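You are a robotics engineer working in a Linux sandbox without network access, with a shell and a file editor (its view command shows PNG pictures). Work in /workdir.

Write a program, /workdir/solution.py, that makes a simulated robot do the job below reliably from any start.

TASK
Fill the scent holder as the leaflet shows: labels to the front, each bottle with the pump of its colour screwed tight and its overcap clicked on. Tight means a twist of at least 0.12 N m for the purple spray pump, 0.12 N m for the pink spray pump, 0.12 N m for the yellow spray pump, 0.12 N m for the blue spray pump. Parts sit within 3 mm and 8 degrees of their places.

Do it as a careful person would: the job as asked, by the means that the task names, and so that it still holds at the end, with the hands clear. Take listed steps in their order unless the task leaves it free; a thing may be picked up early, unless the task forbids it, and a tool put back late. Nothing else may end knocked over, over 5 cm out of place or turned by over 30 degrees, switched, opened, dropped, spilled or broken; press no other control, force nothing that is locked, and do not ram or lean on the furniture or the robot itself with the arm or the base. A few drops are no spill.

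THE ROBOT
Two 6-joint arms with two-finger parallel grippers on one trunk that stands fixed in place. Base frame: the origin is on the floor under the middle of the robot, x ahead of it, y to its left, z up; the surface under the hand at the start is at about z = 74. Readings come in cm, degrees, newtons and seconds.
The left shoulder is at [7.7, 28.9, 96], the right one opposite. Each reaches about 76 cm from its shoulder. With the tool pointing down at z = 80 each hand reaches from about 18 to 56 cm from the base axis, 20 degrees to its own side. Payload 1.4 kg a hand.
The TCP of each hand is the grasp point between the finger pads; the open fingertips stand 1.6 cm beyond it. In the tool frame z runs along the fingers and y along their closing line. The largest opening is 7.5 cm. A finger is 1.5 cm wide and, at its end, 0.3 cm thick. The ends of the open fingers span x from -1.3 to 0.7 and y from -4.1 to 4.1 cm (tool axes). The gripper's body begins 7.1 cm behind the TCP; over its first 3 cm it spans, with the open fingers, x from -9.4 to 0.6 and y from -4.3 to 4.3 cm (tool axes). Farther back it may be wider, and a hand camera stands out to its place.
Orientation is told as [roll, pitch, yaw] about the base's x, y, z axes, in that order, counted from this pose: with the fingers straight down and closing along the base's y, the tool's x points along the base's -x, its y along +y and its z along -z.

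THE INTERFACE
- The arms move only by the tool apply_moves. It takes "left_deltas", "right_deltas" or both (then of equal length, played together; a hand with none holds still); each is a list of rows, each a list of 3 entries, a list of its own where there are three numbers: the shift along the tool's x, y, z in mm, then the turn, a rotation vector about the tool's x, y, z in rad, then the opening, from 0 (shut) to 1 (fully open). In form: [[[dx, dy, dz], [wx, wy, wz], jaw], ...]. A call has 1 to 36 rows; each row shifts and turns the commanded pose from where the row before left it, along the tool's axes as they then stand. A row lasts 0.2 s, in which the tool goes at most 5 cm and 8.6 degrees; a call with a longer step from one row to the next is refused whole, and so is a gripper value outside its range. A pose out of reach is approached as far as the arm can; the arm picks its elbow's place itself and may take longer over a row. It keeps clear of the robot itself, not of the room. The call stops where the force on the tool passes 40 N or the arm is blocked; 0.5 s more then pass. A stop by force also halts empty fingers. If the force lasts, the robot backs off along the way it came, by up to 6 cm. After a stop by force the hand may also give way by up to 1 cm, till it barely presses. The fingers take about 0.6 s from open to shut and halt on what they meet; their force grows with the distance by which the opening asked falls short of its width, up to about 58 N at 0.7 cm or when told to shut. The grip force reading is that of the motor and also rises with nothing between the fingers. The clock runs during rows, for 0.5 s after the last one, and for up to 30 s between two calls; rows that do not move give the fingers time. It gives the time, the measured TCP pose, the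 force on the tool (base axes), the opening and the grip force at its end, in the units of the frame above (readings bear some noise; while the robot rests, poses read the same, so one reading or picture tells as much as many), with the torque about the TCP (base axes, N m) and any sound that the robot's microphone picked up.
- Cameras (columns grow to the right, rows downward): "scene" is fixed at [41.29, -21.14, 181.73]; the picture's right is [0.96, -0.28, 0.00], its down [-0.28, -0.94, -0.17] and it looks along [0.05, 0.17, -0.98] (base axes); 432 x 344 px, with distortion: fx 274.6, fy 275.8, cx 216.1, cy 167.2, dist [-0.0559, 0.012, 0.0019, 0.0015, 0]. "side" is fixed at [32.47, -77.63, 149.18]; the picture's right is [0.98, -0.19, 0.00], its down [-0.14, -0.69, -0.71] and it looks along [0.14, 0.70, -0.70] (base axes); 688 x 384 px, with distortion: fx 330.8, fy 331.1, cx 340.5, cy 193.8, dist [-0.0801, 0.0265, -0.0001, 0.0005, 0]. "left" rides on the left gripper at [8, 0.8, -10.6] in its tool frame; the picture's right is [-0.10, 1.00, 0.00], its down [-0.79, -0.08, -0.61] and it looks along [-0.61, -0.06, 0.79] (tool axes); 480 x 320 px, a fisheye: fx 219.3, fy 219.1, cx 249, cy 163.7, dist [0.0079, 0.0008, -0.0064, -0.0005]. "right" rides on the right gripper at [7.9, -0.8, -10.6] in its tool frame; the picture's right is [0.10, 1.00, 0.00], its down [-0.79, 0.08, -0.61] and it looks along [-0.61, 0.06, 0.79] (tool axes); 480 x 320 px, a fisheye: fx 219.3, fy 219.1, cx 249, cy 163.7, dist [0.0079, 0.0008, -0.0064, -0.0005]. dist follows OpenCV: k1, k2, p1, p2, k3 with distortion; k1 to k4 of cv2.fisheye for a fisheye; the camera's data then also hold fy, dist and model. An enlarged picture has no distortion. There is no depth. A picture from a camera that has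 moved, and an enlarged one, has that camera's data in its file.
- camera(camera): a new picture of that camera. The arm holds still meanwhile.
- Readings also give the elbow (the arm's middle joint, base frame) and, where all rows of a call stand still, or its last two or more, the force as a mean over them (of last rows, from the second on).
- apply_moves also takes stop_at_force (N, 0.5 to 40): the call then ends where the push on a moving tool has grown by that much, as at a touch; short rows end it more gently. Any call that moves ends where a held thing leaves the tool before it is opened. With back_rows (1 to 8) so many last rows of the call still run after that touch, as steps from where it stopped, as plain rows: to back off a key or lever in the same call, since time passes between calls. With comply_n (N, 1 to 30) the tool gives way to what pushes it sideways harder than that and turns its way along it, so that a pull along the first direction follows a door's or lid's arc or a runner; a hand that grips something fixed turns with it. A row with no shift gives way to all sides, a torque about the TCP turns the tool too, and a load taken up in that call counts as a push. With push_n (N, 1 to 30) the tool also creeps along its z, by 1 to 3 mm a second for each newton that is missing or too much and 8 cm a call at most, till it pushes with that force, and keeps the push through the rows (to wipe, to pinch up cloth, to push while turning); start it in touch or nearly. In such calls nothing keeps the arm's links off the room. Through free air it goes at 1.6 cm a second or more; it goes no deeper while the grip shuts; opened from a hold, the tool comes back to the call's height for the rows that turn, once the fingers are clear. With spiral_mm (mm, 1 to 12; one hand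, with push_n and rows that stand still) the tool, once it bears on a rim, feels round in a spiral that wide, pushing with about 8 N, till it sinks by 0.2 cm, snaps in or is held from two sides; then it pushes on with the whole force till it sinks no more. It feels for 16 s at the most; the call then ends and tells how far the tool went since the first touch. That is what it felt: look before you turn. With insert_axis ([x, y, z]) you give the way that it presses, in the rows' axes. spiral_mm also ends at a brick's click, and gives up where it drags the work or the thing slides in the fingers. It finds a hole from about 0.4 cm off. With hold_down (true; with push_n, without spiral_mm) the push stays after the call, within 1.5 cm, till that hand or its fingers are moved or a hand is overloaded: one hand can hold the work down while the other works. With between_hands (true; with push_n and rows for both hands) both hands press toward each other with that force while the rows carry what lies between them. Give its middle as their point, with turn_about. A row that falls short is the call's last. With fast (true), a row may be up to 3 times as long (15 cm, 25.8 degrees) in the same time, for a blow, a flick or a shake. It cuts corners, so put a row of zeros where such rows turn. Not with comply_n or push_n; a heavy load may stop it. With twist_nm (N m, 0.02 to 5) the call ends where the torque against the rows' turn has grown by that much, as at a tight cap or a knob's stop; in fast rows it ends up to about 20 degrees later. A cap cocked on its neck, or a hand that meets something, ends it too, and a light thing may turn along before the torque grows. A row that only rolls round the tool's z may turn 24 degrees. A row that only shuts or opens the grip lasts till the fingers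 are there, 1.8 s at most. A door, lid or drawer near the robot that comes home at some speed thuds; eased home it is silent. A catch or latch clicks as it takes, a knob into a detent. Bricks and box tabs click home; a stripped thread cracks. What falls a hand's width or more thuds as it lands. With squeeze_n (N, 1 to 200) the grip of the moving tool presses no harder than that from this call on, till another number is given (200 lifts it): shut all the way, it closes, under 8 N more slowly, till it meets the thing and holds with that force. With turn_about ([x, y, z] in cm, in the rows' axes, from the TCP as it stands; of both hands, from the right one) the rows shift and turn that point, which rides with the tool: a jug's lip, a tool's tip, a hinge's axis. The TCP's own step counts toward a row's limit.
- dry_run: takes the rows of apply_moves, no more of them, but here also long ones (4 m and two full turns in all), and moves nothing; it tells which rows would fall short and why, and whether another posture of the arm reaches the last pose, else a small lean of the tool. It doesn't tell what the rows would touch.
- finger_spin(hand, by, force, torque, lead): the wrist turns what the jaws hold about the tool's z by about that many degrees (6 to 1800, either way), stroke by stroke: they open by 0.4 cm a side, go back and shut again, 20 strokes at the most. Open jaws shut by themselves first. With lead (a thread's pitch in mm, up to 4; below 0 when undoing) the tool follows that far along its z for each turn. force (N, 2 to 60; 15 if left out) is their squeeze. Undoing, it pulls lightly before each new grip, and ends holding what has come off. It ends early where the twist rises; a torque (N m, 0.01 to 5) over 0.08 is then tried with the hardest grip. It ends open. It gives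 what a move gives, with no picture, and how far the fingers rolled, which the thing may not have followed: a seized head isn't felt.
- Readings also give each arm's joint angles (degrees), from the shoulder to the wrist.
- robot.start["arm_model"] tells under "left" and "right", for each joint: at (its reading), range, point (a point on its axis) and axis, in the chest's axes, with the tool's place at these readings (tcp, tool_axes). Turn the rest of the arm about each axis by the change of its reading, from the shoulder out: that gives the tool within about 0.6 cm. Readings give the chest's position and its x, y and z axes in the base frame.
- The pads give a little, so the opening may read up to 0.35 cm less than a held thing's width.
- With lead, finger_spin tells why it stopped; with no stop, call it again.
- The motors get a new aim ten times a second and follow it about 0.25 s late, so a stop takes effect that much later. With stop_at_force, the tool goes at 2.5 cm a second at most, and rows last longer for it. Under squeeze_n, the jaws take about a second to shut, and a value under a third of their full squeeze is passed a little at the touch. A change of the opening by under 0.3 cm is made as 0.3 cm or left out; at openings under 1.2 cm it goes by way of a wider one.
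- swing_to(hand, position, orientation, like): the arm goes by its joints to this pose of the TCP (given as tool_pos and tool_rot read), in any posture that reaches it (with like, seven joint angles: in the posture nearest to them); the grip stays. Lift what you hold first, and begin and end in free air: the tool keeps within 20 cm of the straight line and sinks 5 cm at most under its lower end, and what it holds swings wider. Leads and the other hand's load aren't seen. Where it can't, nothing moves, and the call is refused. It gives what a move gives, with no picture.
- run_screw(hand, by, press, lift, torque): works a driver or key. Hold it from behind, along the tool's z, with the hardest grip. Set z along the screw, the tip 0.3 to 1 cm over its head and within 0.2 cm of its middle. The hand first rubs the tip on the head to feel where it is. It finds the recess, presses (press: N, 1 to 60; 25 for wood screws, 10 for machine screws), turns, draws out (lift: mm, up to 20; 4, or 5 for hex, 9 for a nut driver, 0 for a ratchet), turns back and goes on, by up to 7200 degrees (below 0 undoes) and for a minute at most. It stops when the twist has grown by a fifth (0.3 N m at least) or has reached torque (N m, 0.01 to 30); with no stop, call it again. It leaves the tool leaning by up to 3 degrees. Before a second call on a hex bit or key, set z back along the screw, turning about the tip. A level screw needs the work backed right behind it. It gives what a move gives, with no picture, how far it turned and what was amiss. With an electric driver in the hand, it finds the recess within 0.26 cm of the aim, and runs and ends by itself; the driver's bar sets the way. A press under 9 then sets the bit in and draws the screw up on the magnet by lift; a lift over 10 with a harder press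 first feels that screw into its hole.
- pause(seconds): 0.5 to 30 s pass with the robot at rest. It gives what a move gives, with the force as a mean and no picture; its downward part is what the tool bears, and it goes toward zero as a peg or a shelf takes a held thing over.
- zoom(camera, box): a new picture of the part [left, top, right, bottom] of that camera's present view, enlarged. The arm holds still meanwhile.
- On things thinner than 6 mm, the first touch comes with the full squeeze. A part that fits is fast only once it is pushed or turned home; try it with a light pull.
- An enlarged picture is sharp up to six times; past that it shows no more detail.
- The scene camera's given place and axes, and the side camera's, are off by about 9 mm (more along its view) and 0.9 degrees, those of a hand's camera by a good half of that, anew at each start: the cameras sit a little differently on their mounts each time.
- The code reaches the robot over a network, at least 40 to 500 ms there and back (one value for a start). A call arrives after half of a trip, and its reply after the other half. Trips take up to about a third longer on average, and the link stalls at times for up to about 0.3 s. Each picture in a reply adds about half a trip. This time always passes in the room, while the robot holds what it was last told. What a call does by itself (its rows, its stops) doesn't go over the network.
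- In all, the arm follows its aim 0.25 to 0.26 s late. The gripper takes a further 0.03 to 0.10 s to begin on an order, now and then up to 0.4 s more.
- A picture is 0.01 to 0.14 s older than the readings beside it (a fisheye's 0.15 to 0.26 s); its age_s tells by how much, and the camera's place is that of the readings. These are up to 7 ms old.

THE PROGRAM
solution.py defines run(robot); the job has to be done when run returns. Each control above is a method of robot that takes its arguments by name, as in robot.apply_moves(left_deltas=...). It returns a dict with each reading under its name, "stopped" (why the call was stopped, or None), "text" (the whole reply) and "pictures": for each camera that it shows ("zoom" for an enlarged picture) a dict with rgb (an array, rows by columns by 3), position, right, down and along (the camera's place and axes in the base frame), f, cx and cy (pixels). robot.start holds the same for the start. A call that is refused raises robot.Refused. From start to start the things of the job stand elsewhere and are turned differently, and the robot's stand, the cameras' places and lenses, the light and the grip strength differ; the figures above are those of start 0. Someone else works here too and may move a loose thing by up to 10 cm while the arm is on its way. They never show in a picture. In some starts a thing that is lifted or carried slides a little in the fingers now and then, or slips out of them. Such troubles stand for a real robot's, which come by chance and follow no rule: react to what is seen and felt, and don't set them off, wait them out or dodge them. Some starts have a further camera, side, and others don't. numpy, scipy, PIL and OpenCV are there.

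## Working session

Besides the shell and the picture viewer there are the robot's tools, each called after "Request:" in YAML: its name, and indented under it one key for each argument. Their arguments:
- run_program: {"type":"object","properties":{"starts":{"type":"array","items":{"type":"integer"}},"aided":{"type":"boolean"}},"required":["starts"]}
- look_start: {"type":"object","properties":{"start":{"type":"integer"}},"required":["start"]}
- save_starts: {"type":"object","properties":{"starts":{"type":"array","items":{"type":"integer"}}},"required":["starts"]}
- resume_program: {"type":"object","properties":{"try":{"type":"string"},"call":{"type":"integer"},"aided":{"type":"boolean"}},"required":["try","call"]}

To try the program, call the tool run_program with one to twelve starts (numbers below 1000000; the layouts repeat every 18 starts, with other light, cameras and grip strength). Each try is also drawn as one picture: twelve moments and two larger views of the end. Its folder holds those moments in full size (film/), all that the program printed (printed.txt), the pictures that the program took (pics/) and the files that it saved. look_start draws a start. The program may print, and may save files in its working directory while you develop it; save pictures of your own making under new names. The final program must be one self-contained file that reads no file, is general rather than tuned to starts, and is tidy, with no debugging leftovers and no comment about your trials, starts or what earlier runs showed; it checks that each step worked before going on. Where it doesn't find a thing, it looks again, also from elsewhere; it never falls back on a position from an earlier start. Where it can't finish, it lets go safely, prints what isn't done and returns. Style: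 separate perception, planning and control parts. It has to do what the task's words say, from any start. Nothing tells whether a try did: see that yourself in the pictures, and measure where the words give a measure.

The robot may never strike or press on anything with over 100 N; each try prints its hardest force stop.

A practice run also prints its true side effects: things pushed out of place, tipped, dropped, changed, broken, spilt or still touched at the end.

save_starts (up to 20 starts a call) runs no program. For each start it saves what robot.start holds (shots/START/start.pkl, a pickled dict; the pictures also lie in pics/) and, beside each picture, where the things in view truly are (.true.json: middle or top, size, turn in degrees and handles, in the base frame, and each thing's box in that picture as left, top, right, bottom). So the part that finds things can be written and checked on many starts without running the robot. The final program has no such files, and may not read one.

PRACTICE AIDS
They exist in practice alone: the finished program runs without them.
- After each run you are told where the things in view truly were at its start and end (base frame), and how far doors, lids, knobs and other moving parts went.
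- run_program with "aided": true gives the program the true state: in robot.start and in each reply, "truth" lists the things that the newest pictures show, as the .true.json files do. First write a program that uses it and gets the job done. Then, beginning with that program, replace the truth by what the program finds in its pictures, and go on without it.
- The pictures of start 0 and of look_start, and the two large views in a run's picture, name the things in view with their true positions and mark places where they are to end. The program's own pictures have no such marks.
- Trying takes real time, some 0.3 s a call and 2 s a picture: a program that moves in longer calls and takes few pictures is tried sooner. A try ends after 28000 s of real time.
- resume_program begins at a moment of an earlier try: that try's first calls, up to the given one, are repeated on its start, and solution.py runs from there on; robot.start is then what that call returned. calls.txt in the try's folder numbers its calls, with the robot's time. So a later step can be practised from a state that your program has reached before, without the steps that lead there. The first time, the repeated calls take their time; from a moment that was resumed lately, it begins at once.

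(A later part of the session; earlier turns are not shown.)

View /workdir/dev/m.png

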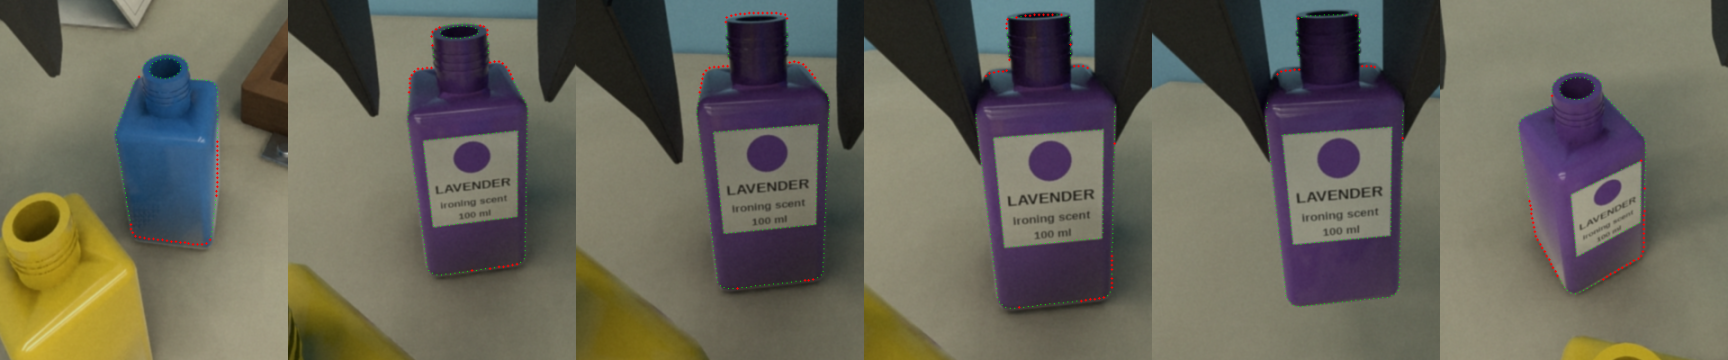

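```bash
cd /workdir/dev; ls; wc -l src/*; cat src/1_geometry.py
```

```text
_all.py
base0.py
base1.py
build.py
cam.py
camtrue.pkl
dbg.py
kin.py
kinerr.pkl
lib.py
m.png
mont.py
ov.sh
sfit.py
shapefit.py
shapes.py
src
t1.py
t2.py
t3.py
t4.py
t5.py
t6.py
t7.py
t8.py
t9.py
vis.py
x1.py
x2.py
  345 src/1_geometry.py
  571 src/2_perception.py
  222 src/3_planning.py
  140 src/4_control.py
  186 src/5_job.py
 1464 total
"""Fill the scent holder: the bottles first, then their pumps, then their overcaps.

Lengths are in cm and angles in degrees, except joint angles and twists (radians).
Poses are 4 x 4 matrices in the base frame.

Parts of the file: geometry, perception, planning, control, and the job itself.
"""
import itertools
from collections import namedtuple
from functools import cached_property, lru_cache

import cv2
import numpy as np
from scipy.ndimage import maximum_filter1d
from scipy.optimize import least_squares
from scipy.spatial import ConvexHull
from scipy.spatial.transform import Rotation

# ======================================================================================
# Geometry
# ======================================================================================

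TABLE = 74.0
HANDS = ("left", "right")
COLOURS = ("purple", "pink", "yellow", "blue")
UP = np.array([0.0, 0.0, 1.0])
TOOL_DOWN = np.diag([-1.0, 1.0, -1.0])
FULL_OPENING = 7.5

BOTTLE_HALF, SHOULDER, BOTTLE_HEIGHT, NECK_RADIUS = 2.1, 7.8, 9.8, 1.0
COLLAR_RADIUS, COLLAR_HEIGHT, PUMP_HEIGHT, TUBE_LENGTH = 1.35, 1.5, 4.0, 6.8
PUMP_SEAT = 8.5
CAP_RADIUS, CAP_HEIGHT = 1.25, 3.0
HOLDER_HALF, HOLDER_HEIGHT, POCKET_FLOOR = (3.6, 14.6), 2.85, 0.6
POCKETS = (10.8, 3.6, -3.6, -10.8)
STAND_HALF, STAND_HEIGHT = (11.0, 2.8), 7.4
STAND_SLOTS = (-8.4, -2.8, 2.8, 8.4)


class Setback(Exception):
    """A step did not go as planned; the scene has to be looked at again."""


def pose(rotation=None, position=(0, 0, 0)):
    out = np.eye(4)
    out[:3, 3] = position
    if rotation is not None:
        out[:3, :3] = rotation
    return out


def shift(x=0.0, y=0.0, z=0.0):
    return pose(None, (x, y, z))


def inverse(T):
    return pose(T[:3, :3].T, -T[:3, :3].T @ T[:3, 3])


def apply(T, points):
    return np.asarray(points, float) @ T[:3, :3].T + T[:3, 3]


def turn(axes, *angles):
    """A pose that only turns, about the named moving axes."""
    return pose(Rotation.from_euler(axes, angles if len(axes) > 1 else angles[0],
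                                    degrees=True).as_matrix())


def from_twist(x):
    return pose(Rotation.from_rotvec(x[3:]).as_matrix(), x[:3])


def to_twist(T):
    return np.r_[T[:3, 3], Rotation.from_matrix(T[:3, :3]).as_rotvec()]


def adjoint(T):
    """Carries a twist given in the frame T over into T's parent frame."""
    rotation = T[:3, :3]
    return np.block([[rotation, np.cross(T[:3, 3], rotation.T).T], [np.zeros((3, 3)), rotation]])


def yaw_of(T):
    return np.degrees(np.arctan2(T[1, 0], T[0, 0]))


def lean_of(T):
    return np.degrees(np.arccos(np.clip(T[2, 2], -1, 1)))


def wrap(angle, period=360.0):
    return (angle + period / 2) % period - period / 2


def distance(A, B):
    return np.linalg.norm(A[:3, 3] - B[:3, 3])


def standing(x, y, yaw=0.0, z=TABLE):
    return shift(x, y, z) @ turn("Z", yaw)


def tool_pose(position, heading, lean):
    """The tool with a level closing line, its fingers leaning toward `heading`."""
    return shift(*position) @ turn("ZY", heading, -lean) @ pose(TOOL_DOWN)


class Solid:
    """A convex piece of a thing. With `facing` it is a flat mark seen from one side."""

    def __init__(self, points, paint, facing=None):
        self.points = np.asarray(points, float)
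        self.paint = paint
        self.facing = None if facing is None else np.array(facing, float)
        self.middle = self.points.mean(0)
        self.radius = np.linalg.norm(self.points - self.middle, axis=1).max()

    @cached_property
    def planes(self):
        if len(self.points) <= 12:
            return np.unique(ConvexHull(self.points).equations.round(4), axis=0)
        normals = np.vstack([lathe((1, 0), steps=16), UP, -UP])
        return np.c_[normals, -(self.points @ normals.T).max(0)]

    def gap(self, points):
        """How far these points lie outside the solid, at the least."""
        return (points @ self.planes[:, :3].T + self.planes[:, 3]).max(-1)

    def entry(self, eye, points, margin=0.0):
        """How far along each sight line (1 at its point) the solid begins; inf if missed."""
        start = self.planes[:, :3] @ eye + self.planes[:, 3] - margin
        slope = (points - eye) @ self.planes[:, :3].T
        t = -start / np.where(slope == 0, 1e-12, slope)
        near = np.where(slope < 0, t, -np.inf).max(1)
        far = np.where(slope >= 0, t, np.inf).min(1)
        return np.where((near < far) & (far > 0), near, np.inf)


def lathe(*profile, steps=32):
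    a = np.arange(steps) * 2 * np.pi / steps
    return np.vstack([np.c_[r * np.cos(a), r * np.sin(a), np.full(steps, z)] for r, z in profile])


def rounded_square(half_x, half_y, radius, z):
    a = np.linspace(0, np.pi / 2, 4)
    return np.vstack([np.c_[sx * (half_x - radius + radius * np.cos(a)),
                            sy * (half_y - radius + radius * np.sin(a)), np.full(4, z)]
                      for sx in (-1, 1) for sy in (-1, 1)])


def corners(xs, ys, zs):
    return np.array(list(itertools.product(xs, ys, zs)), float)


@lru_cache(None)
def bottle_shape(colour, label=False):
    r = 0.45
    body = [rounded_square(*[BOTTLE_HALF - r + r * np.sin(a)] * 2, r * np.sin(a) + 1e-3, z)
            for a in np.linspace(0, np.pi / 2, 4)
            for z in (r - r * np.cos(a), SHOULDER - r + r * np.cos(a))]
    shape = [Solid(np.vstack(body), colour),
             Solid(lathe((NECK_RADIUS, SHOULDER), (NECK_RADIUS, BOTTLE_HEIGHT)), colour),
             Solid(lathe((0.7, BOTTLE_HEIGHT)), "hole", UP)]
    if label:
        shape.append(Solid(corners((-1.6, 1.6), [-BOTTLE_HALF], (2.7, 6.7)), "white", (0, -1, 0)))
    return tuple(shape)


@lru_cache(None)
def pump_shape(colour):
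    return (Solid(lathe((COLLAR_RADIUS, 0), (COLLAR_RADIUS, COLLAR_HEIGHT - 0.1),
                        (COLLAR_RADIUS - 0.1, COLLAR_HEIGHT)), colour),
            Solid(lathe((0.9, COLLAR_HEIGHT), (0.9, 2.3), steps=16), None),
            Solid(lathe((0.7, 2.78), (0.7, PUMP_HEIGHT - 0.08), (0.62, PUMP_HEIGHT)), "any"))


@lru_cache(None)
def cap_shape(colour):
    return (Solid(lathe((CAP_RADIUS, 0), (CAP_RADIUS, CAP_HEIGHT - 0.12),
                        (CAP_RADIUS - 0.12, CAP_HEIGHT)), colour),)


@lru_cache(None)
def holder_shape(plates=()):
    shape = [Solid(np.vstack([rounded_square(*HOLDER_HALF, 0.4, z) for z in (0, HOLDER_HEIGHT)]),
                   "wood")]
    shape += [Solid(corners((-2.22, 2.22), (y - 2.22, y + 2.22), [HOLDER_HEIGHT]), "hole", UP)
              for y in POCKETS]
    shape += [Solid(corners([-HOLDER_HALF[0]], (y - 2.91, y + 2.91), (0.38, 2.39)), colour,
                    (-1, 0, 0)) for y, colour in zip(POCKETS, plates)]
    return tuple(shape)


@lru_cache(None)
def stand_shape():
    return (Solid(np.vstack([rounded_square(*STAND_HALF, 0.25, z) for z in (0, STAND_HEIGHT)]),
                  "wood"),)


@lru_cache(None)
def leaflet_shape():
    board = np.vstack([corners([0], (-21, 21), [0]), corners([14.8], (-21, 21), [26.4])])
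    return (Solid(np.vstack([board, board + [0.3, 0, 0]]), "print"),
            Solid(np.vstack([board + [0.5, 0, 0], corners([19.3], (-21, 21), [0])]), None))


# Sections of one finger in the tool frame: z, x from and to, y from and to beyond the pad.
FINGER = ((1.6, -0.57, 0.6, 0.01, 0.31), (-0.55, -2.3, 0.6, 0.03, 0.62),
          (-4.0, -5.6, 0.6, 0.29, 1.97), (-5.6, -8.0, 0.6, 0.3, 2.7))


@lru_cache(64)
def finger_shape(opening, sections=len(FINGER)):
    shape = []
    for side in (1, -1):
        cuts = [corners((x0, x1), side * (opening / 2 + np.array([y0, y1])), [z])
                for z, x0, x1, y0, y1 in FINGER[:sections]]
        shape += [Solid(np.vstack(pair), "dark") for pair in zip(cuts, cuts[1:])]
    return tuple(shape)


class Chain:
    """The joints of one arm as the motors read them."""

    MOVING = [0, 1, 3, 4, 5, 6]

    def __init__(self, start, hand):
        model = start["arm_model"][hand]
        chest = pose(np.array(start["chest axes"]).T, start["chest position"])
        self.at = np.radians(np.array(model["at"])[self.MOVING])
        self.limits = np.radians(np.array(model["range"])[self.MOVING]).T
        axes = np.array(model["axis"])[self.MOVING] @ chest[:3, :3].T
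        self.axes = axes / np.linalg.norm(axes, axis=1, keepdims=True)
        self.points = apply(chest, np.array(model["point"])[self.MOVING])
        tool = chest @ pose(np.array(model["tool_axes"]).T, model["tcp"])
        self.tool = pose(Rotation.from_matrix(tool[:3, :3]).as_matrix(), tool[:3, 3])
        along = (self.points[4] - self.points[5]) @ self.axes[5]
        self.wrist = self.points[5] + along * self.axes[5]

    def spin(self, joint, angles):
        return Rotation.from_rotvec(np.outer(angles, self.axes[joint])).as_matrix()

    def forward(self, q):
        """Tool poses, joint points and joint axes for rows of joint angles."""
        q = np.atleast_2d(q)
        frame = np.tile(np.eye(4), (len(q), 1, 1))
        points, axes = [], []
        for j, point in enumerate(self.points):
            points.append(frame[:, :3, :3] @ point + frame[:, :3, 3])
            axes.append(frame[:, :3, :3] @ self.axes[j])
            step = np.tile(np.eye(4), (len(q), 1, 1))
            step[:, :3, :3] = self.spin(j, q[:, j] - self.at[j])
            step[:, :3, 3] = point - step[:, :3, :3] @ point
            frame = frame @ step
        return frame @ self.tool, np.stack(points, 1), np.stack(axes, 1)

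    def jacobian(self, q, point):
        """Speed of `point` (cm) and of the tool's turning for each joint."""
        _, points, axes = self.forward(q)
        return np.vstack([np.cross(axes[0], point - points[0]).T, axes[0].T])

    def angle(self, joint, start, end):
        axis = self.axes[joint]
        return np.arctan2(np.cross(start, end) @ axis,
                          (start * end).sum(-1) - (start @ axis) * (end @ axis))

    def inverse(self, poses):
        """Joint angles with the elbow up for rows of poses; nan where out of reach."""
        poses = np.reshape(poses, (-1, 4, 4))
        p, across = self.points, self.axes[1]
        motion = poses @ inverse(self.tool)
        wrist = motion[:, :3, :3] @ self.wrist + motion[:, :3, 3]
        base = self.angle(0, self.wrist - p[0], wrist - p[0])
        undo = self.spin(0, -base)
        wrist = p[0] + np.einsum("nij,nj->ni", undo, wrist - p[0])
        rest = undo @ motion[:, :3, :3]
        roll_axis = rest @ self.axes[5]
        sense = np.sign(np.cross(self.axes[4], self.axes[5]) @ across)
        swing = sense * (np.arcsin(np.clip(roll_axis @ across, -1, 1))
                         - np.arcsin(self.axes[5] @ across))
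        pitch = self.angle(1, self.spin(4, swing) @ self.axes[5], roll_axis)
        rest = self.spin(4, -swing) @ self.spin(1, -pitch) @ rest
        roll = self.angle(5, across, rest @ across)
        goal = wrist - self.spin(1, pitch) @ (self.wrist - p[3]) - p[1]
        upper, fore = p[2] - p[1], p[3] - p[2]
        upper, fore, goal = (v - np.multiply.outer(v @ across, across) for v in (upper, fore, goal))
        cosine = (((goal ** 2).sum(1) - upper @ upper - fore @ fore)
                  / (2 * np.linalg.norm(upper) * np.linalg.norm(fore)))
        elbow = np.arccos(np.clip(cosine, -1, 1)) - self.angle(2, upper, fore)
        shoulder = self.angle(1, upper + self.spin(2, elbow) @ fore, goal)
        q = self.at + np.c_[base, shoulder, elbow, pitch - shoulder - elbow, swing, roll]
        middle = self.limits.mean(0)
        q = middle + wrap(q - middle, 2 * np.pi)
        q[np.abs(cosine) > 1] = np.nan
        return q


class ArmModel:
    """Where hand and camera truly are: the chain, with joint offsets, sag and camera mount."""

    SPREAD = np.r_[np.radians([1, 1.5, 1.5, 3, 3, 3]), np.radians([0.8, 0.8, 0.8]), [0.4] * 3,
                   [0.5] * 3, np.radians([0.5] * 3)]

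    def __init__(self, start, hand):
        self.chain = Chain(start, hand)
        self.errors = np.zeros(len(self.SPREAD))
        self.given_mount = inverse(read_pose(start, hand)) @ camera_pose(start["pictures"][hand])

    def true_joints(self, q):
        tool, points, _ = self.chain.forward(q)
        lever = np.linalg.norm(tool[:, None, :2, 3] - points[:, 1:4, :2], axis=2)
        true = np.atleast_2d(q) + self.errors[:6]
        true[:, 1:4] += self.errors[6:9] * (lever - [45, 28, 12]) / 25
        return true

    def tools(self, q):
        return shift(*self.errors[9:12]) @ self.chain.forward(self.true_joints(q))[0]

    def tool(self, q):
        return self.tools(q)[0]

    @property
    def mount(self):
        return self.given_mount @ from_twist(self.errors[12:])

    def joints(self, poses):
        """Motor angles that truly bring the tool to these poses; nan where out of reach."""
        true = self.chain.inverse(shift(*-self.errors[9:12]) @ poses)
        q = np.nan_to_num(true)
        for _ in range(3):
            q = q - (self.true_joints(q) - np.nan_to_num(true))
        return np.where(np.isnan(true), np.nan, q)


def read_pose(reading, hand):
    rotation = Rotation.from_euler("xyz", reading[hand + "_tool_rot"], degrees=True).as_matrix()
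    return pose(rotation @ TOOL_DOWN, reading[hand + "_tool_pos"])


def camera_pose(data):
    axes = np.array([data["right"], data["down"], data["along"]], float).T
    return pose(Rotation.from_matrix(axes).as_matrix(), data["position"])
```

```bash
cd /workdir/dev; cat src/2_perception.py
```

```text
# ======================================================================================
# Perception
# ======================================================================================

TABLE_COLOUR = np.array([0.66, 0.64, 0.54])
# Hue, its tolerance and the least saturation of each paint.
PAINTS = {"purple": (272, 28, 0.16), "pink": (345, 20, 0.18), "yellow": (48.5, 9, 0.38),
          "blue": (211, 9, 0.42), "wood": (27, 14, 0.32)}

Body = namedtuple("Body", "shape pose")
Edge = namedtuple("Edge", "points pixels normals paint gloss")
Fit = namedtuple("Fit", "pose score frame information")
Sighting = namedtuple("Sighting", "camera joints of_holder seen frame weight")


def ramp(value, width):
    return np.clip(0.5 + value / width, 0, 1)


class Picture:
    """A white-balanced picture without distortion, with the pose of its camera."""

    def __init__(self, rgb, focal, centre, camera, joints=None):
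        self.rgb = cv2.GaussianBlur(np.float32(rgb), (0, 0), 0.7)
        self.focal, self.centre = focal, np.array(centre)
        self.camera, self.joints = camera, joints
        self.size = np.array(rgb.shape[1::-1])
        self.masks = {}

    @property
    def eye(self):
        return self.camera[:3, 3]

    @cached_property
    def hsv(self):
        return cv2.split(cv2.cvtColor(cv2.GaussianBlur(self.rgb, (0, 0), 0.8), cv2.COLOR_RGB2HSV))

    def local(self, points):
        return (points - self.eye) @ self.camera[:3, :3]

    def pixels(self, points):
        local = self.local(points)
        return self.centre + self.focal * local[..., :2] / np.maximum(local[..., 2:], 0.5)

    def holds(self, pixels, margin=1):
        return ((pixels > margin) & (pixels < self.size - 1 - margin)).all(-1)

    def read(self, image, pixels):
        x, y = np.moveaxis(np.clip(pixels + 0.5, 0, self.size - 1).astype(int), -1, 0)
        return image[y, x]

    def mask(self, paint):
        """How much each pixel looks like this paint, from 0 to 1."""
        if paint not in self.masks:
            hue, saturation, value = self.hsv
            if paint in PAINTS:
                middle, width, least = PAINTS[paint]
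                mask = (ramp(width - abs(wrap(hue - middle)), 0.6 * width)
                        * ramp(saturation - least, 0.14) * ramp(value - 0.07, 0.05))
            elif paint == "white":
                mask = ramp(0.17 - saturation, 0.1) * ramp(value - 0.3, 0.1)
            elif paint == "dark":
                mask = ramp(0.3 - value, 0.1) * ramp(0.3 - saturation, 0.15)
            else:
                detail = abs(value - cv2.GaussianBlur(value, (0, 0), 3)) / (value + 0.05)
                mask = (ramp(cv2.blur(np.minimum(detail, 0.1), (15, 15)) - 0.012, 0.016)
                        * ramp(0.25 - saturation, 0.15) * ramp(value - 0.3, 0.1))
                mask = cv2.dilate(mask, np.ones((25, 25)))
                mask = cv2.dilate(cv2.erode(mask, np.ones((91, 91))), np.ones((51, 51)))
            self.masks[paint] = np.float32(mask)
        return self.masks[paint]


def in_line(eye, points, bodies):
    """The solids, with their poses, that lie near a sight line to these points."""
    lines = (points - eye) / np.linalg.norm(points - eye, axis=1, keepdims=True)
    for body in bodies:
        for solid in body.shape:
            toward = apply(body.pose, solid.middle) - eye
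            aside = toward @ toward - (lines @ toward).max(initial=0) ** 2
            if solid.facing is None and aside < (solid.radius + 0.6) ** 2:
                yield solid, body.pose


def hidden(eye, points, bodies, margin=0.1):
    """Which of these points lie behind one of the bodies."""
    out = np.zeros(len(points), bool)
    for solid, T in in_line(eye, points, bodies):
        back = inverse(T)
        out |= solid.entry(apply(back, eye), apply(back, points), margin) < 0.995
    return out


class Cameras:
    """Takes pictures, and gives each the camera's calibrated pose."""

    def __init__(self, robot, calibration):
        self.robot, self.calibration = robot, calibration
        self.lenses = robot.start["pictures"]
        self.gains = {name: self.white_balance(name) for name in self.lenses}

    def size(self, name):
        return np.array(self.lenses[name]["rgb"].shape[1::-1])

    def lens_pixels(self, name, camera, points):
        """Where points fall in the camera's own, distorted picture."""
        lens, local = self.lenses[name], apply(inverse(camera), points)
        k = lens["dist"]
        radius = np.hypot(local[:, 0], local[:, 1]) + 1e-9
        angle = np.arctan2(radius, local[:, 2])
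        if lens["model"] == "fisheye":
            bent = angle * np.polyval([*k[::-1], 1], np.minimum(angle, 1.3) ** 2)
        else:
            slope = np.tan(np.minimum(angle, 1.1))
            bent = slope * (1 + k[0] * slope ** 2 + k[1] * slope ** 4)
        return [lens["cx"], lens["cy"]] + local[:, :2] * (lens["f"] * bent / radius)[:, None]

    def white_balance(self, name):
        lens = self.lenses[name]
        table = corners(np.arange(28, 62), np.arange(-50, 50), [TABLE])
        pixels = self.lens_pixels(name, camera_pose(lens), table).round().astype(int)
        x, y = pixels[((pixels > 0) & (pixels < self.size(name))).all(1)].T
        colours = lens["rgb"][y, x].astype(float)
        bright = colours[colours.sum(1) >= np.percentile(colours.sum(1), 45)]
        return TABLE_COLOUR / np.median(bright, 0)

    def zoom(self, name, low, high):
        box = [float(v) for v in (*low, *high)]
        data = self.robot.zoom(camera=name, box=box)["pictures"]["zoom"]
        joints = None
        if name in HANDS:
            model = self.calibration.models[name]
            joints = model.chain.inverse(camera_pose(data) @ inverse(model.given_mount))[0]
        return Picture(data["rgb"] * self.gains[name], data["f"], (data["cx"], data["cy"]),
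                       self.calibration.camera(name, joints), joints)

    def close_up(self, name, camera, points):
        """An enlarged picture of these points, or of as many as are in view."""
        size = self.size(name)
        pixels = np.clip(self.lens_pixels(name, camera, points), 0, size)
        aspect = size.min() if name in HANDS else size
        span = np.clip((np.ptp(pixels, axis=0) + 8) / aspect, 0.25 if name in HANDS else 0.17, 1)
        span = span.max() * aspect
        low = np.clip((pixels.min(0) + pixels.max(0) - span) / 2, 0, size - span)
        return self.zoom(name, low, low + span)

    def overview(self, name):
        """A wide picture; that of a fixed camera is pieced together from enlarged ones."""
        size = self.size(name)
        if name in HANDS:
            low = (size - size.min()) / 2
            return self.zoom(name, low, size - low)
        focal, centre, span = 3 * self.lenses[name]["f"], 1.5 * size, size * 0.355
        canvas = np.zeros((*(3 * size[::-1]), 3), np.float32)
        for place in itertools.product((0, 0.5, 1), repeat=2):
            low = place * (size - span)
            tile = self.zoom(name, low, low + span)
            scale = focal / tile.focal
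            warp = np.c_[scale * np.eye(2), centre - scale * tile.centre]
            cv2.warpAffine(tile.rgb, warp, canvas.shape[1::-1], canvas,
                           borderMode=cv2.BORDER_TRANSPARENT)
        return Picture(canvas, focal, centre, tile.camera)


def silhouette(picture, points, spacing, margin):
    """Points along the outline of a convex solid, with the outward normals in the picture."""
    depth = picture.local(points)[:, 2]
    pixels = picture.pixels(points)
    first = cv2.convexHull(np.float32(pixels), returnPoints=False).ravel()
    second = np.roll(first, -1)
    sides = pixels[second] - pixels[first]
    lengths = np.linalg.norm(sides, axis=1) + 1e-9
    ends = np.r_[0, np.cumsum(lengths)]
    steps = np.arange(spacing / 2, ends[-1], max(spacing, ends[-1] / 1500))
    side = np.searchsorted(ends, steps) - 1
    part = (steps - ends[side]) / lengths[side]
    a, b = first[side], second[side]
    near, far = np.maximum(depth[a], 0.5), np.maximum(depth[b], 0.5)
    part = (part * near / (part * near + (1 - part) * far))[:, None]
    normals = sides[side, ::-1] * [1, -1] / lengths[side, None]
    normals *= np.sign(((pixels[a] - pixels[first].mean(0)) * normals).sum())
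    found = points[a] * (1 - part) + points[b] * part
    keep = picture.holds(picture.pixels(found), margin) & (np.minimum(near, far) > 1)
    return found[keep], normals[keep]


def visible_edges(picture, body, others, spacing=5, margin=4):
    """The parts of the body's outlines that should show in the picture."""
    edges, eye = [], apply(inverse(body.pose), picture.eye)
    for solid in body.shape:
        toward = eye - solid.middle
        flat = solid.facing is not None
        if solid.paint is None or flat and toward @ solid.facing < 0.15 * np.linalg.norm(toward):
            continue
        points, normals = silhouette(picture, apply(body.pose, solid.points), spacing, margin)
        pixel_size = picture.local(points)[:, 2:] / picture.focal
        outward = 3 * pixel_size * normals @ picture.camera[:3, :2].T
        keep = np.ones(len(points), bool)
        own = Body([other for other in body.shape if other is not solid], body.pose)
        for other, T in in_line(picture.eye, points, [own, *others]):
            back = inverse(T)
            start, is_own = apply(back, picture.eye), T is body.pose
            if flat and is_own:
                keep &= other.entry(start, apply(back, points), -0.05) > 0.995
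                continue
            outside, inside = (other.entry(start, apply(back, points + sign * outward),
                                           0.0 if is_own else 0.1) for sign in (1, -1))
            keep &= inside > 0.995
            keep &= outside == np.inf if other.paint == solid.paint else is_own | (outside > 0.99)
        if keep.any():
            gloss = 0.2 / pixel_size.mean() if solid.paint in COLOURS and not flat else 0
            edges.append(Edge(apply(inverse(body.pose), points[keep]),
                              picture.pixels(points[keep]), normals[keep], solid.paint, gloss))
    return edges


def find_edge(picture, edge, reach):
    """Searches across an expected edge: the offsets in pixels, and how sure each is."""
    fine = 2 if reach <= 6 else 1
    across = np.arange(-reach - 13, reach + 6.01, 1 / fine)
    places = np.float32(edge.pixels[:, None] + edge.normals[:, None] * across[None, :, None])
    along = np.float32(edge.normals[:, None, ::-1] * [1, -1])

    def profile(image):
        return sum(cv2.remap(image, places + step * along, None, cv2.INTER_LINEAR,
                             borderMode=cv2.BORDER_REPLICATE) for step in (-1.2, 0, 1.2)) / 3

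    def beside(values, sign):
        return sum(np.roll(values, -sign * step * fine, 1) for step in (2, 3, 4)) / 3

    colours = profile(picture.rgb)
    change = np.roll(colours, -fine, 1) - np.roll(colours, fine, 1)
    strength = np.linalg.norm(change, axis=2)
    if edge.paint == "hole":
        inner, outer = beside(colours.sum(2), -1), beside(colours.sum(2), 1)
        strength = np.maximum(change.sum(2), 0) / 1.7
        weight = np.clip(4 * (outer - inner) / (outer + 0.05), 0, 1)
    elif edge.paint in ("any", "print"):
        weight = np.ones_like(strength)
    else:
        paint = profile(picture.mask(edge.paint))
        inner, band = beside(paint, -1), int(min(edge.gloss, 8) * fine)
        if band > 1:
            inner = 0.4 * inner + 0.6 * maximum_filter1d(inner, band, 1, origin=(band - 1) // 2)
        weight = np.clip(1.3 * inner, 0, 1) * (1 - 0.85 * beside(paint, 1))
    peak = (strength >= np.roll(strength, 1, 1)) & (strength >= np.roll(strength, -1, 1))
    merit = (np.sqrt(strength) * weight * peak * (abs(across) <= reach)
             * np.exp(-0.5 * (across / (1.2 * reach)) ** 2))
    rows, best = np.arange(len(merit)), np.clip(merit.argmax(1), 1, len(across) - 2)
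    before, top, after = (strength[rows, best + step] for step in (-1, 0, 1))
    between = np.clip(0.5 * (before - after) / (before - 2 * top + after - 1e-9), -0.5, 0.5)
    sure = ramp(top - 0.035, 0.04) * ramp(weight[rows, best] - 0.4, 0.5) * (merit[rows, best] > 0)
    return across[best] + between / fine, sure


def fit(picture, body, spread, others=(), reach=0.5, frame=None):
    """Moves a body so that its outlines meet the picture's edges.

    `spread` tells how far it may be off (cm and degrees) in `frame`, by default the base's
    axes at its middle. `reach` (cm) is how far edges are first looked for.
    """
    middle = apply(body.pose, body.shape[0].middle)
    frame = shift(*middle) if frame is None else frame
    anchor = inverse(frame) @ body.pose
    prior = np.diag(np.r_[spread[:3], np.radians(spread[3:])] ** -2.0)
    first = np.clip(reach * picture.focal / np.linalg.norm(middle - picture.eye), 4, 48)
    x, T = np.zeros(6), body.pose
    for pixels in [first / 2 ** k for k in range(4) if first / 2 ** k > 3.5] + [3, 3]:
        edges = visible_edges(picture, Body(body.shape, T), others)
        if sum(len(edge.points) for edge in edges) < 8:
            return Fit(body.pose, 0.0, frame, np.zeros((6, 6)))
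        offsets, sure = np.hstack([find_edge(picture, edge, round(pixels)) for edge in edges])
        points, seen, normals = (np.vstack([edge[k] for edge in edges]) for k in range(3))
        seen = seen + normals * offsets[:, None]
        for step in range(4):
            placed = apply(T, points)
            local = picture.local(placed)
            misses = ((seen - picture.pixels(placed)) * normals).sum(1)
            scale = max(0.7, pixels / (2 + 2 * step))
            weights = sure / (1 + (misses / scale) ** 2) ** 2 / (6 * scale ** 2)
            slope = np.c_[normals, -(normals * local[:, :2]).sum(1) / local[:, 2]]
            slope = slope * picture.focal / local[:, 2:] @ picture.camera[:3, :3].T @ frame[:3, :3]
            jacobian = np.c_[slope, np.cross(apply(inverse(frame), placed) - x[:3], slope)]
            information = jacobian.T @ (jacobian * weights[:, None])
            x += np.linalg.solve(information + prior, jacobian.T @ (weights * misses) - prior @ x)
            T = frame @ from_twist(x) @ anchor
    score = np.mean(np.minimum(2 * sure, 1) * (abs(misses) < 1.8))
    return Fit(T, score, frame, information)


def screen(picture, paint, bodies):
    """For each pixel, the depth beyond which it tells nothing about a thing of this paint."""
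    out = np.full(picture.rgb.shape[:2], np.inf, np.float32)
    layers = []
    for body in bodies:
        for solid in body.shape:
            points = apply(body.pose, solid.points)
            depths = picture.local(points)[:, 2]
            if depths.min() > 1 and (solid.facing is None or solid.paint == paint):
                layers.append((0.0 if solid.paint == paint else float(depths.max()), points))
    for depth, points in sorted(layers, key=lambda layer: -layer[0]):
        cv2.fillConvexPoly(out, cv2.convexHull(np.int32(picture.pixels(points))), depth)
    return out


def coverage(picture, shape, poses, others=()):
    """For each pose: how well the shape's paint fills its outline and ends there."""
    solid = shape[0]
    middles = poses[:, :3, :3] @ solid.middle + poses[:, :3, 3]
    depths = picture.local(middles)[:, 2]
    scores = np.zeros(len(poses))
    if not (depths > 3).any():
        return scores
    depth = np.median(depths[depths > 3])
    marks = min(3.4, 0.75 * solid.radius) * picture.focal / depth
    band = np.clip(0.1 * solid.radius, 0.3, 1.2) * picture.focal / depth
    mask = picture.mask(solid.paint)
    unmarked = cv2.morphologyEx(mask, cv2.MORPH_CLOSE, np.ones([int(min(marks, 240)) | 1] * 2))
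    near_paint = picture.read(cv2.blur(unmarked, (15, 15)), picture.pixels(middles)) > 0.1
    chosen = np.nonzero(near_paint & (depths > 3))[0]
    chosen = chosen[~hidden(picture.eye, middles[chosen], others, -0.5)]
    limit = screen(picture, solid.paint, others)

    # Poses that are turned alike and lie close together share one outline.
    keys = np.c_[poses[chosen, :3, :2].reshape(-1, 6) * 30, middles[chosen] * 6 / depth].round()
    groups = np.unique(keys, axis=0, return_inverse=True)[1].ravel()
    for group in np.unique(groups):
        members = chosen[groups == group]
        typical = Body(shape, poses[members[len(members) // 2]])
        edges = [edge for edge in visible_edges(picture, typical, (), max(1.5 * band, 3), -400)
                 if edge.paint == solid.paint]
        if not edges:
            continue
        normals = band * np.vstack([edge.normals for edge in edges])
        points = np.vstack([edge.points for edge in edges])
        rim = picture.pixels(points @ poses[members, :3, :3].transpose(0, 2, 1)
                             + poses[members, None, :3, 3])

        def mean(image, pixels):
            shown = picture.holds(pixels) & (picture.read(limit, pixels) > depths[members, None])
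            return (picture.read(image, pixels) * shown).sum(1) / (shown.sum(1) + 1e-6), shown.mean(1)

        filled, shown = np.mean([mean(unmarked, rim - k * normals) for k in (0.5, 1, 2)], 0)
        spilled = np.mean([mean(mask, rim + k * normals)[0] for k in (0.4, 1)], 0)
        scores[members] = (filled - spilled) * ramp(shown - 0.35, 0.4)
    return scores


def search(picture, shape, poses, spread, others=(), tries=5):
    """The best fit that begins at one of these poses; its score is 0 if there is none."""
    scores = coverage(picture, shape, poses, others)
    middles = poses[:, :3, :3] @ shape[0].middle + poses[:, :3, 3]
    reach = np.clip(0.1 * shape[0].radius, 0.4, 1.5)
    best = Fit(None, 0.0, None, None)
    for _ in range(tries):
        if best.score > 0.85 or scores.max(initial=0) < max(0.15, best.score - 0.15):
            break
        k = scores.argmax()
        found = fit(picture, Body(shape, poses[k]), spread, others, reach)
        best = max(best, found._replace(score=found.score ** 0.6 * scores[k] ** 0.4),
                   key=lambda result: result.score)
        alike = np.einsum("nij,ij->n", poses[:, :3, :3], poses[k, :3, :3]) > 2.93
        scores[alike & (np.linalg.norm(middles - middles[k], axis=1) < 1.2 * reach)] = 0
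    return best


def grid(xs, ys, yaws=(0,), rest=np.eye(4)):
    """Poses on the table: a thing resting in this way at every place and yaw."""
    turned = np.array([standing(0, 0, yaw) @ rest for yaw in yaws])
    places = corners(xs, ys, [0])
    poses = np.repeat(turned, len(places), 0)
    poses[:, :3, 3] += np.tile(places, (len(turned), 1))
    return poses


def around(T, leeway, yaws=(0,)):
    """Poses near T at the same height, also turned about its own axis."""
    steps = np.linspace(-leeway, leeway, 19)
    poses = np.repeat([T @ turn("Z", yaw) for yaw in yaws], len(steps) ** 2, 0)
    poses[:, :3, 3] += np.tile(corners(steps, steps, [0]), (len(yaws), 1))
    return poses


def paint_share(picture, points, paint, others):
    """How much these points show the paint, and the share of them that is in sight."""
    pixels = picture.pixels(points)
    shown = picture.holds(pixels) & ~hidden(picture.eye, points, others)
    share = picture.read(picture.mask(paint), pixels[shown]).mean() if shown.any() else 0.0
    return share, shown.mean()


def label_evidence(picture, colour, T, others):
    """For the bottle's four faces, the label's first: above 0 speaks for a label there."""
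    evidence = np.zeros(4)
    for k in range(4):
        face = T @ turn("Z", 90 * k) @ shift(y=-BOTTLE_HALF)
        toward = picture.eye - apply(face, (0, 0, 4.5))
        facing = -face[:3, 1] @ toward / np.linalg.norm(toward)
        across = np.linspace(-1.2, 1.2, 7)
        middle = apply(face, corners(across, [0], np.linspace(3, 5.4, 7)))
        frame = apply(face, corners(across, [0], (0.8, 1.2, 6.9, 7.2)))
        plain, shown = paint_share(picture, middle, colour, others)
        border, border_shown = paint_share(picture, frame, colour, others)
        trust = ramp(facing - 0.3, 0.3) * ramp(shown - 0.45, 0.4) * (border_shown > 0.2)
        evidence[k] = trust * (8 * np.clip(border - plain - 0.2, 0, 0.7) - 5 * ramp(plain - 0.7, 0.3))
    return evidence


def read_plates(picture, holder, others):
    """How much each name plate of the holder shows each colour."""
    shares = np.zeros((len(POCKETS), len(COLOURS)))
    for row, y in zip(shares, POCKETS):
        plate = corners([-HOLDER_HALF[0] - 0.2], y + np.linspace(-2.6, 2.6, 14), (0.6, 1.4, 2.2))
        row[:] = [np.prod(paint_share(picture, apply(holder, plate), colour, others))
                  for colour in COLOURS]
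    return shares


class Calibration:
    """Finds the errors of arms and cameras, and the holder's pose, from sightings of both."""

    FIXED_SPREAD = np.r_[0.7, 0.7, 1.2, np.radians([0.7] * 3)]
    ARM_NOISE = np.diag(np.r_[[0.05] * 3, np.radians([0.1] * 3)] ** 2)

    def __init__(self, start):
        self.models = {hand: ArmModel(start, hand) for hand in HANDS}
        self.given = {name: camera_pose(data) for name, data in start["pictures"].items()
                      if name not in HANDS}
        self.errors = {name: np.zeros(6) for name in self.given}
        self.holder = None
        self.sightings = []

    def camera(self, name, joints=None):
        if name in HANDS:
            return self.models[name].tool(joints) @ self.models[name].mount
        return self.given[name] @ from_twist(self.errors[name])

    def add(self, name, picture, found, of_holder=True):
        """Notes a fit of the holder, or else of the camera's own fingers."""
        back = inverse(picture.camera)
        frame = back @ found.frame
        noise = adjoint(inverse(frame)) @ self.ARM_NOISE @ adjoint(inverse(frame)).T
        spread = 4 * np.linalg.inv(found.information + 1e-3 * np.eye(6))
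        weight = np.linalg.cholesky(np.linalg.inv(spread + noise * of_holder)).T
        self.sightings.append(
            Sighting(name, picture.joints, of_holder, back @ found.pose, frame, weight))

    def sighting_cameras(self):
        cameras = {name: itertools.repeat(self.camera(name)) for name in self.given}
        for hand, model in self.models.items():
            joints = [sight.joints for sight in self.sightings if sight.camera == hand]
            cameras[hand] = iter(model.tools(joints) @ model.mount if joints else ())
        return [next(cameras[sight.camera]) for sight in self.sightings]

    def solve(self):
        first = np.r_[self.holder[:2, 3], yaw_of(self.holder)]
        parts = [self.models[hand].errors for hand in HANDS] + list(self.errors.values())
        spreads = np.hstack([ArmModel.SPREAD] * 2 + [self.FIXED_SPREAD] * len(self.errors))
        ends = np.cumsum([len(part) for part in parts])

        def misses(x):
            for part, values in zip(parts, np.split(x[3:] * spreads, ends)):
                part[:] = values
            self.holder = standing(*x[:3])
            out = [x[3:]]
            for sight, camera in zip(self.sightings, self.sighting_cameras()):
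                expected = (inverse(camera) @ self.holder if sight.of_holder
                            else inverse(self.models[sight.camera].mount))
                miss = sight.weight @ to_twist(
                    inverse(sight.frame) @ expected @ inverse(sight.seen) @ sight.frame)
                out.append(miss / (1 + miss @ miss / 25) ** 0.25)
            return np.hstack(out)

        start = np.r_[first, np.hstack(parts) / spreads]
        misses(least_squares(misses, start, max_nfev=8, xtol=1e-4).x)


class Thing:
    """A thing on the table. Its pose is None as long as it is not found."""

    def __init__(self, kind, colour=None):
        self.kind, self.colour = kind, colour
        self.pose = None
        self.done = False
        self.label_odds = np.zeros(4)

    def __str__(self):
        return f"{self.colour} {self.kind}" if self.colour else self.kind

    @property
    def shape(self):
        if self.kind == "bottle":
            return bottle_shape(self.colour, self.label_known)
        if self.colour:
            return {"pump": pump_shape, "cap": cap_shape}[self.kind](self.colour)
        return {"holder": holder_shape, "leaflet": leaflet_shape, "stand": stand_shape}[self.kind]()

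    @property
    def middle(self):
        return apply(self.pose, self.shape[0].middle)

    @property
    def label_known(self):
        return bool(self.label_odds[0] - self.label_odds[1:].max() > 3)

    def note_label(self, picture, others):
        """Weighs what the picture shows, and turns the pose to the likeliest label face."""
        odds = self.label_odds + label_evidence(picture, self.colour, self.pose, others)
        best = int(odds.argmax())
        self.label_odds = np.roll(np.clip(odds, -8, 8), -best)
        self.pose = self.pose @ turn("Z", 90 * best)


class Scene:
    """All things of the job, and where each belongs."""

    ON_TABLE = (2, 2, 0.1, 0.3, 0.3, 15)
    NEAR_BY = (2, 2, 0.4, 0.7, 0.7, 15)
    FOUND = 0.25

    def __init__(self):
        self.holder, self.leaflet, self.stand = Thing("holder"), Thing("leaflet"), Thing("stand")
        self.bottles, self.pumps, self.caps = (
            {colour: Thing(kind, colour) for colour in COLOURS} for kind in ("bottle", "pump", "cap"))
        self.things = [self.holder, self.leaflet, self.stand, *self.bottles.values(),
                       *self.pumps.values(), *self.caps.values()]
        self.order = None

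    def bodies(self, *but):
        return [Body(thing.shape, thing.pose) for thing in self.things
                if thing.pose is not None and thing not in but]

    def goal(self, thing):
        """Where the thing ends, as far as the things under it tell."""
        if thing.kind == "bottle":
            pocket = shift(0, POCKETS[self.order.index(thing.colour)], POCKET_FLOOR)
            return self.holder.pose @ pocket @ turn("Z", -90)
        if thing.kind == "pump":
            return self.bottles[thing.colour].pose @ shift(z=PUMP_SEAT)
        return self.pumps[thing.colour].pose @ shift(z=COLLAR_HEIGHT)

    def possible_poses(self, thing):
        """Every pose in which the thing may be found."""
        if thing is self.holder:
            return grid(np.arange(34, 64.0), np.arange(-22, 22.0), np.arange(-16, 17, 4))
        if thing is self.leaflet:
            return grid(np.arange(52, 86, 1.5), np.arange(-36, 36, 2), np.arange(-40, 41, 5))
        if thing is self.stand:
            return grid(np.arange(28, 78.0), np.arange(-62, 30.0), np.arange(0, 180, 8))
        if thing.kind == "pump":
            if self.stand.pose is None:
                return np.zeros((0, 4, 4))
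            return self.stand.pose @ grid(np.arange(-10.4, 10.5, 0.4), (-0.4, 0, 0.4),
                                          rest=shift(z=STAND_HEIGHT - TABLE))
        if thing.kind == "bottle":
            return grid(np.arange(24, 82, 0.7), np.arange(-62, 62, 0.7), np.arange(0, 90, 18))
        return grid(np.arange(24, 82, 0.5), np.arange(-62, 62, 0.5))

    def survey(self, picture, hands=()):
        """Searches the picture for all things that are not found yet."""
        for thing in self.things:
            if thing.pose is None:
                found = search(picture, thing.shape, self.possible_poses(thing), self.ON_TABLE,
                               [*self.bodies(), *hands])
                if found.score > self.FOUND:
                    thing.pose = found.pose

    def missing(self):
        return [thing for thing in self.things if thing.pose is None]
```

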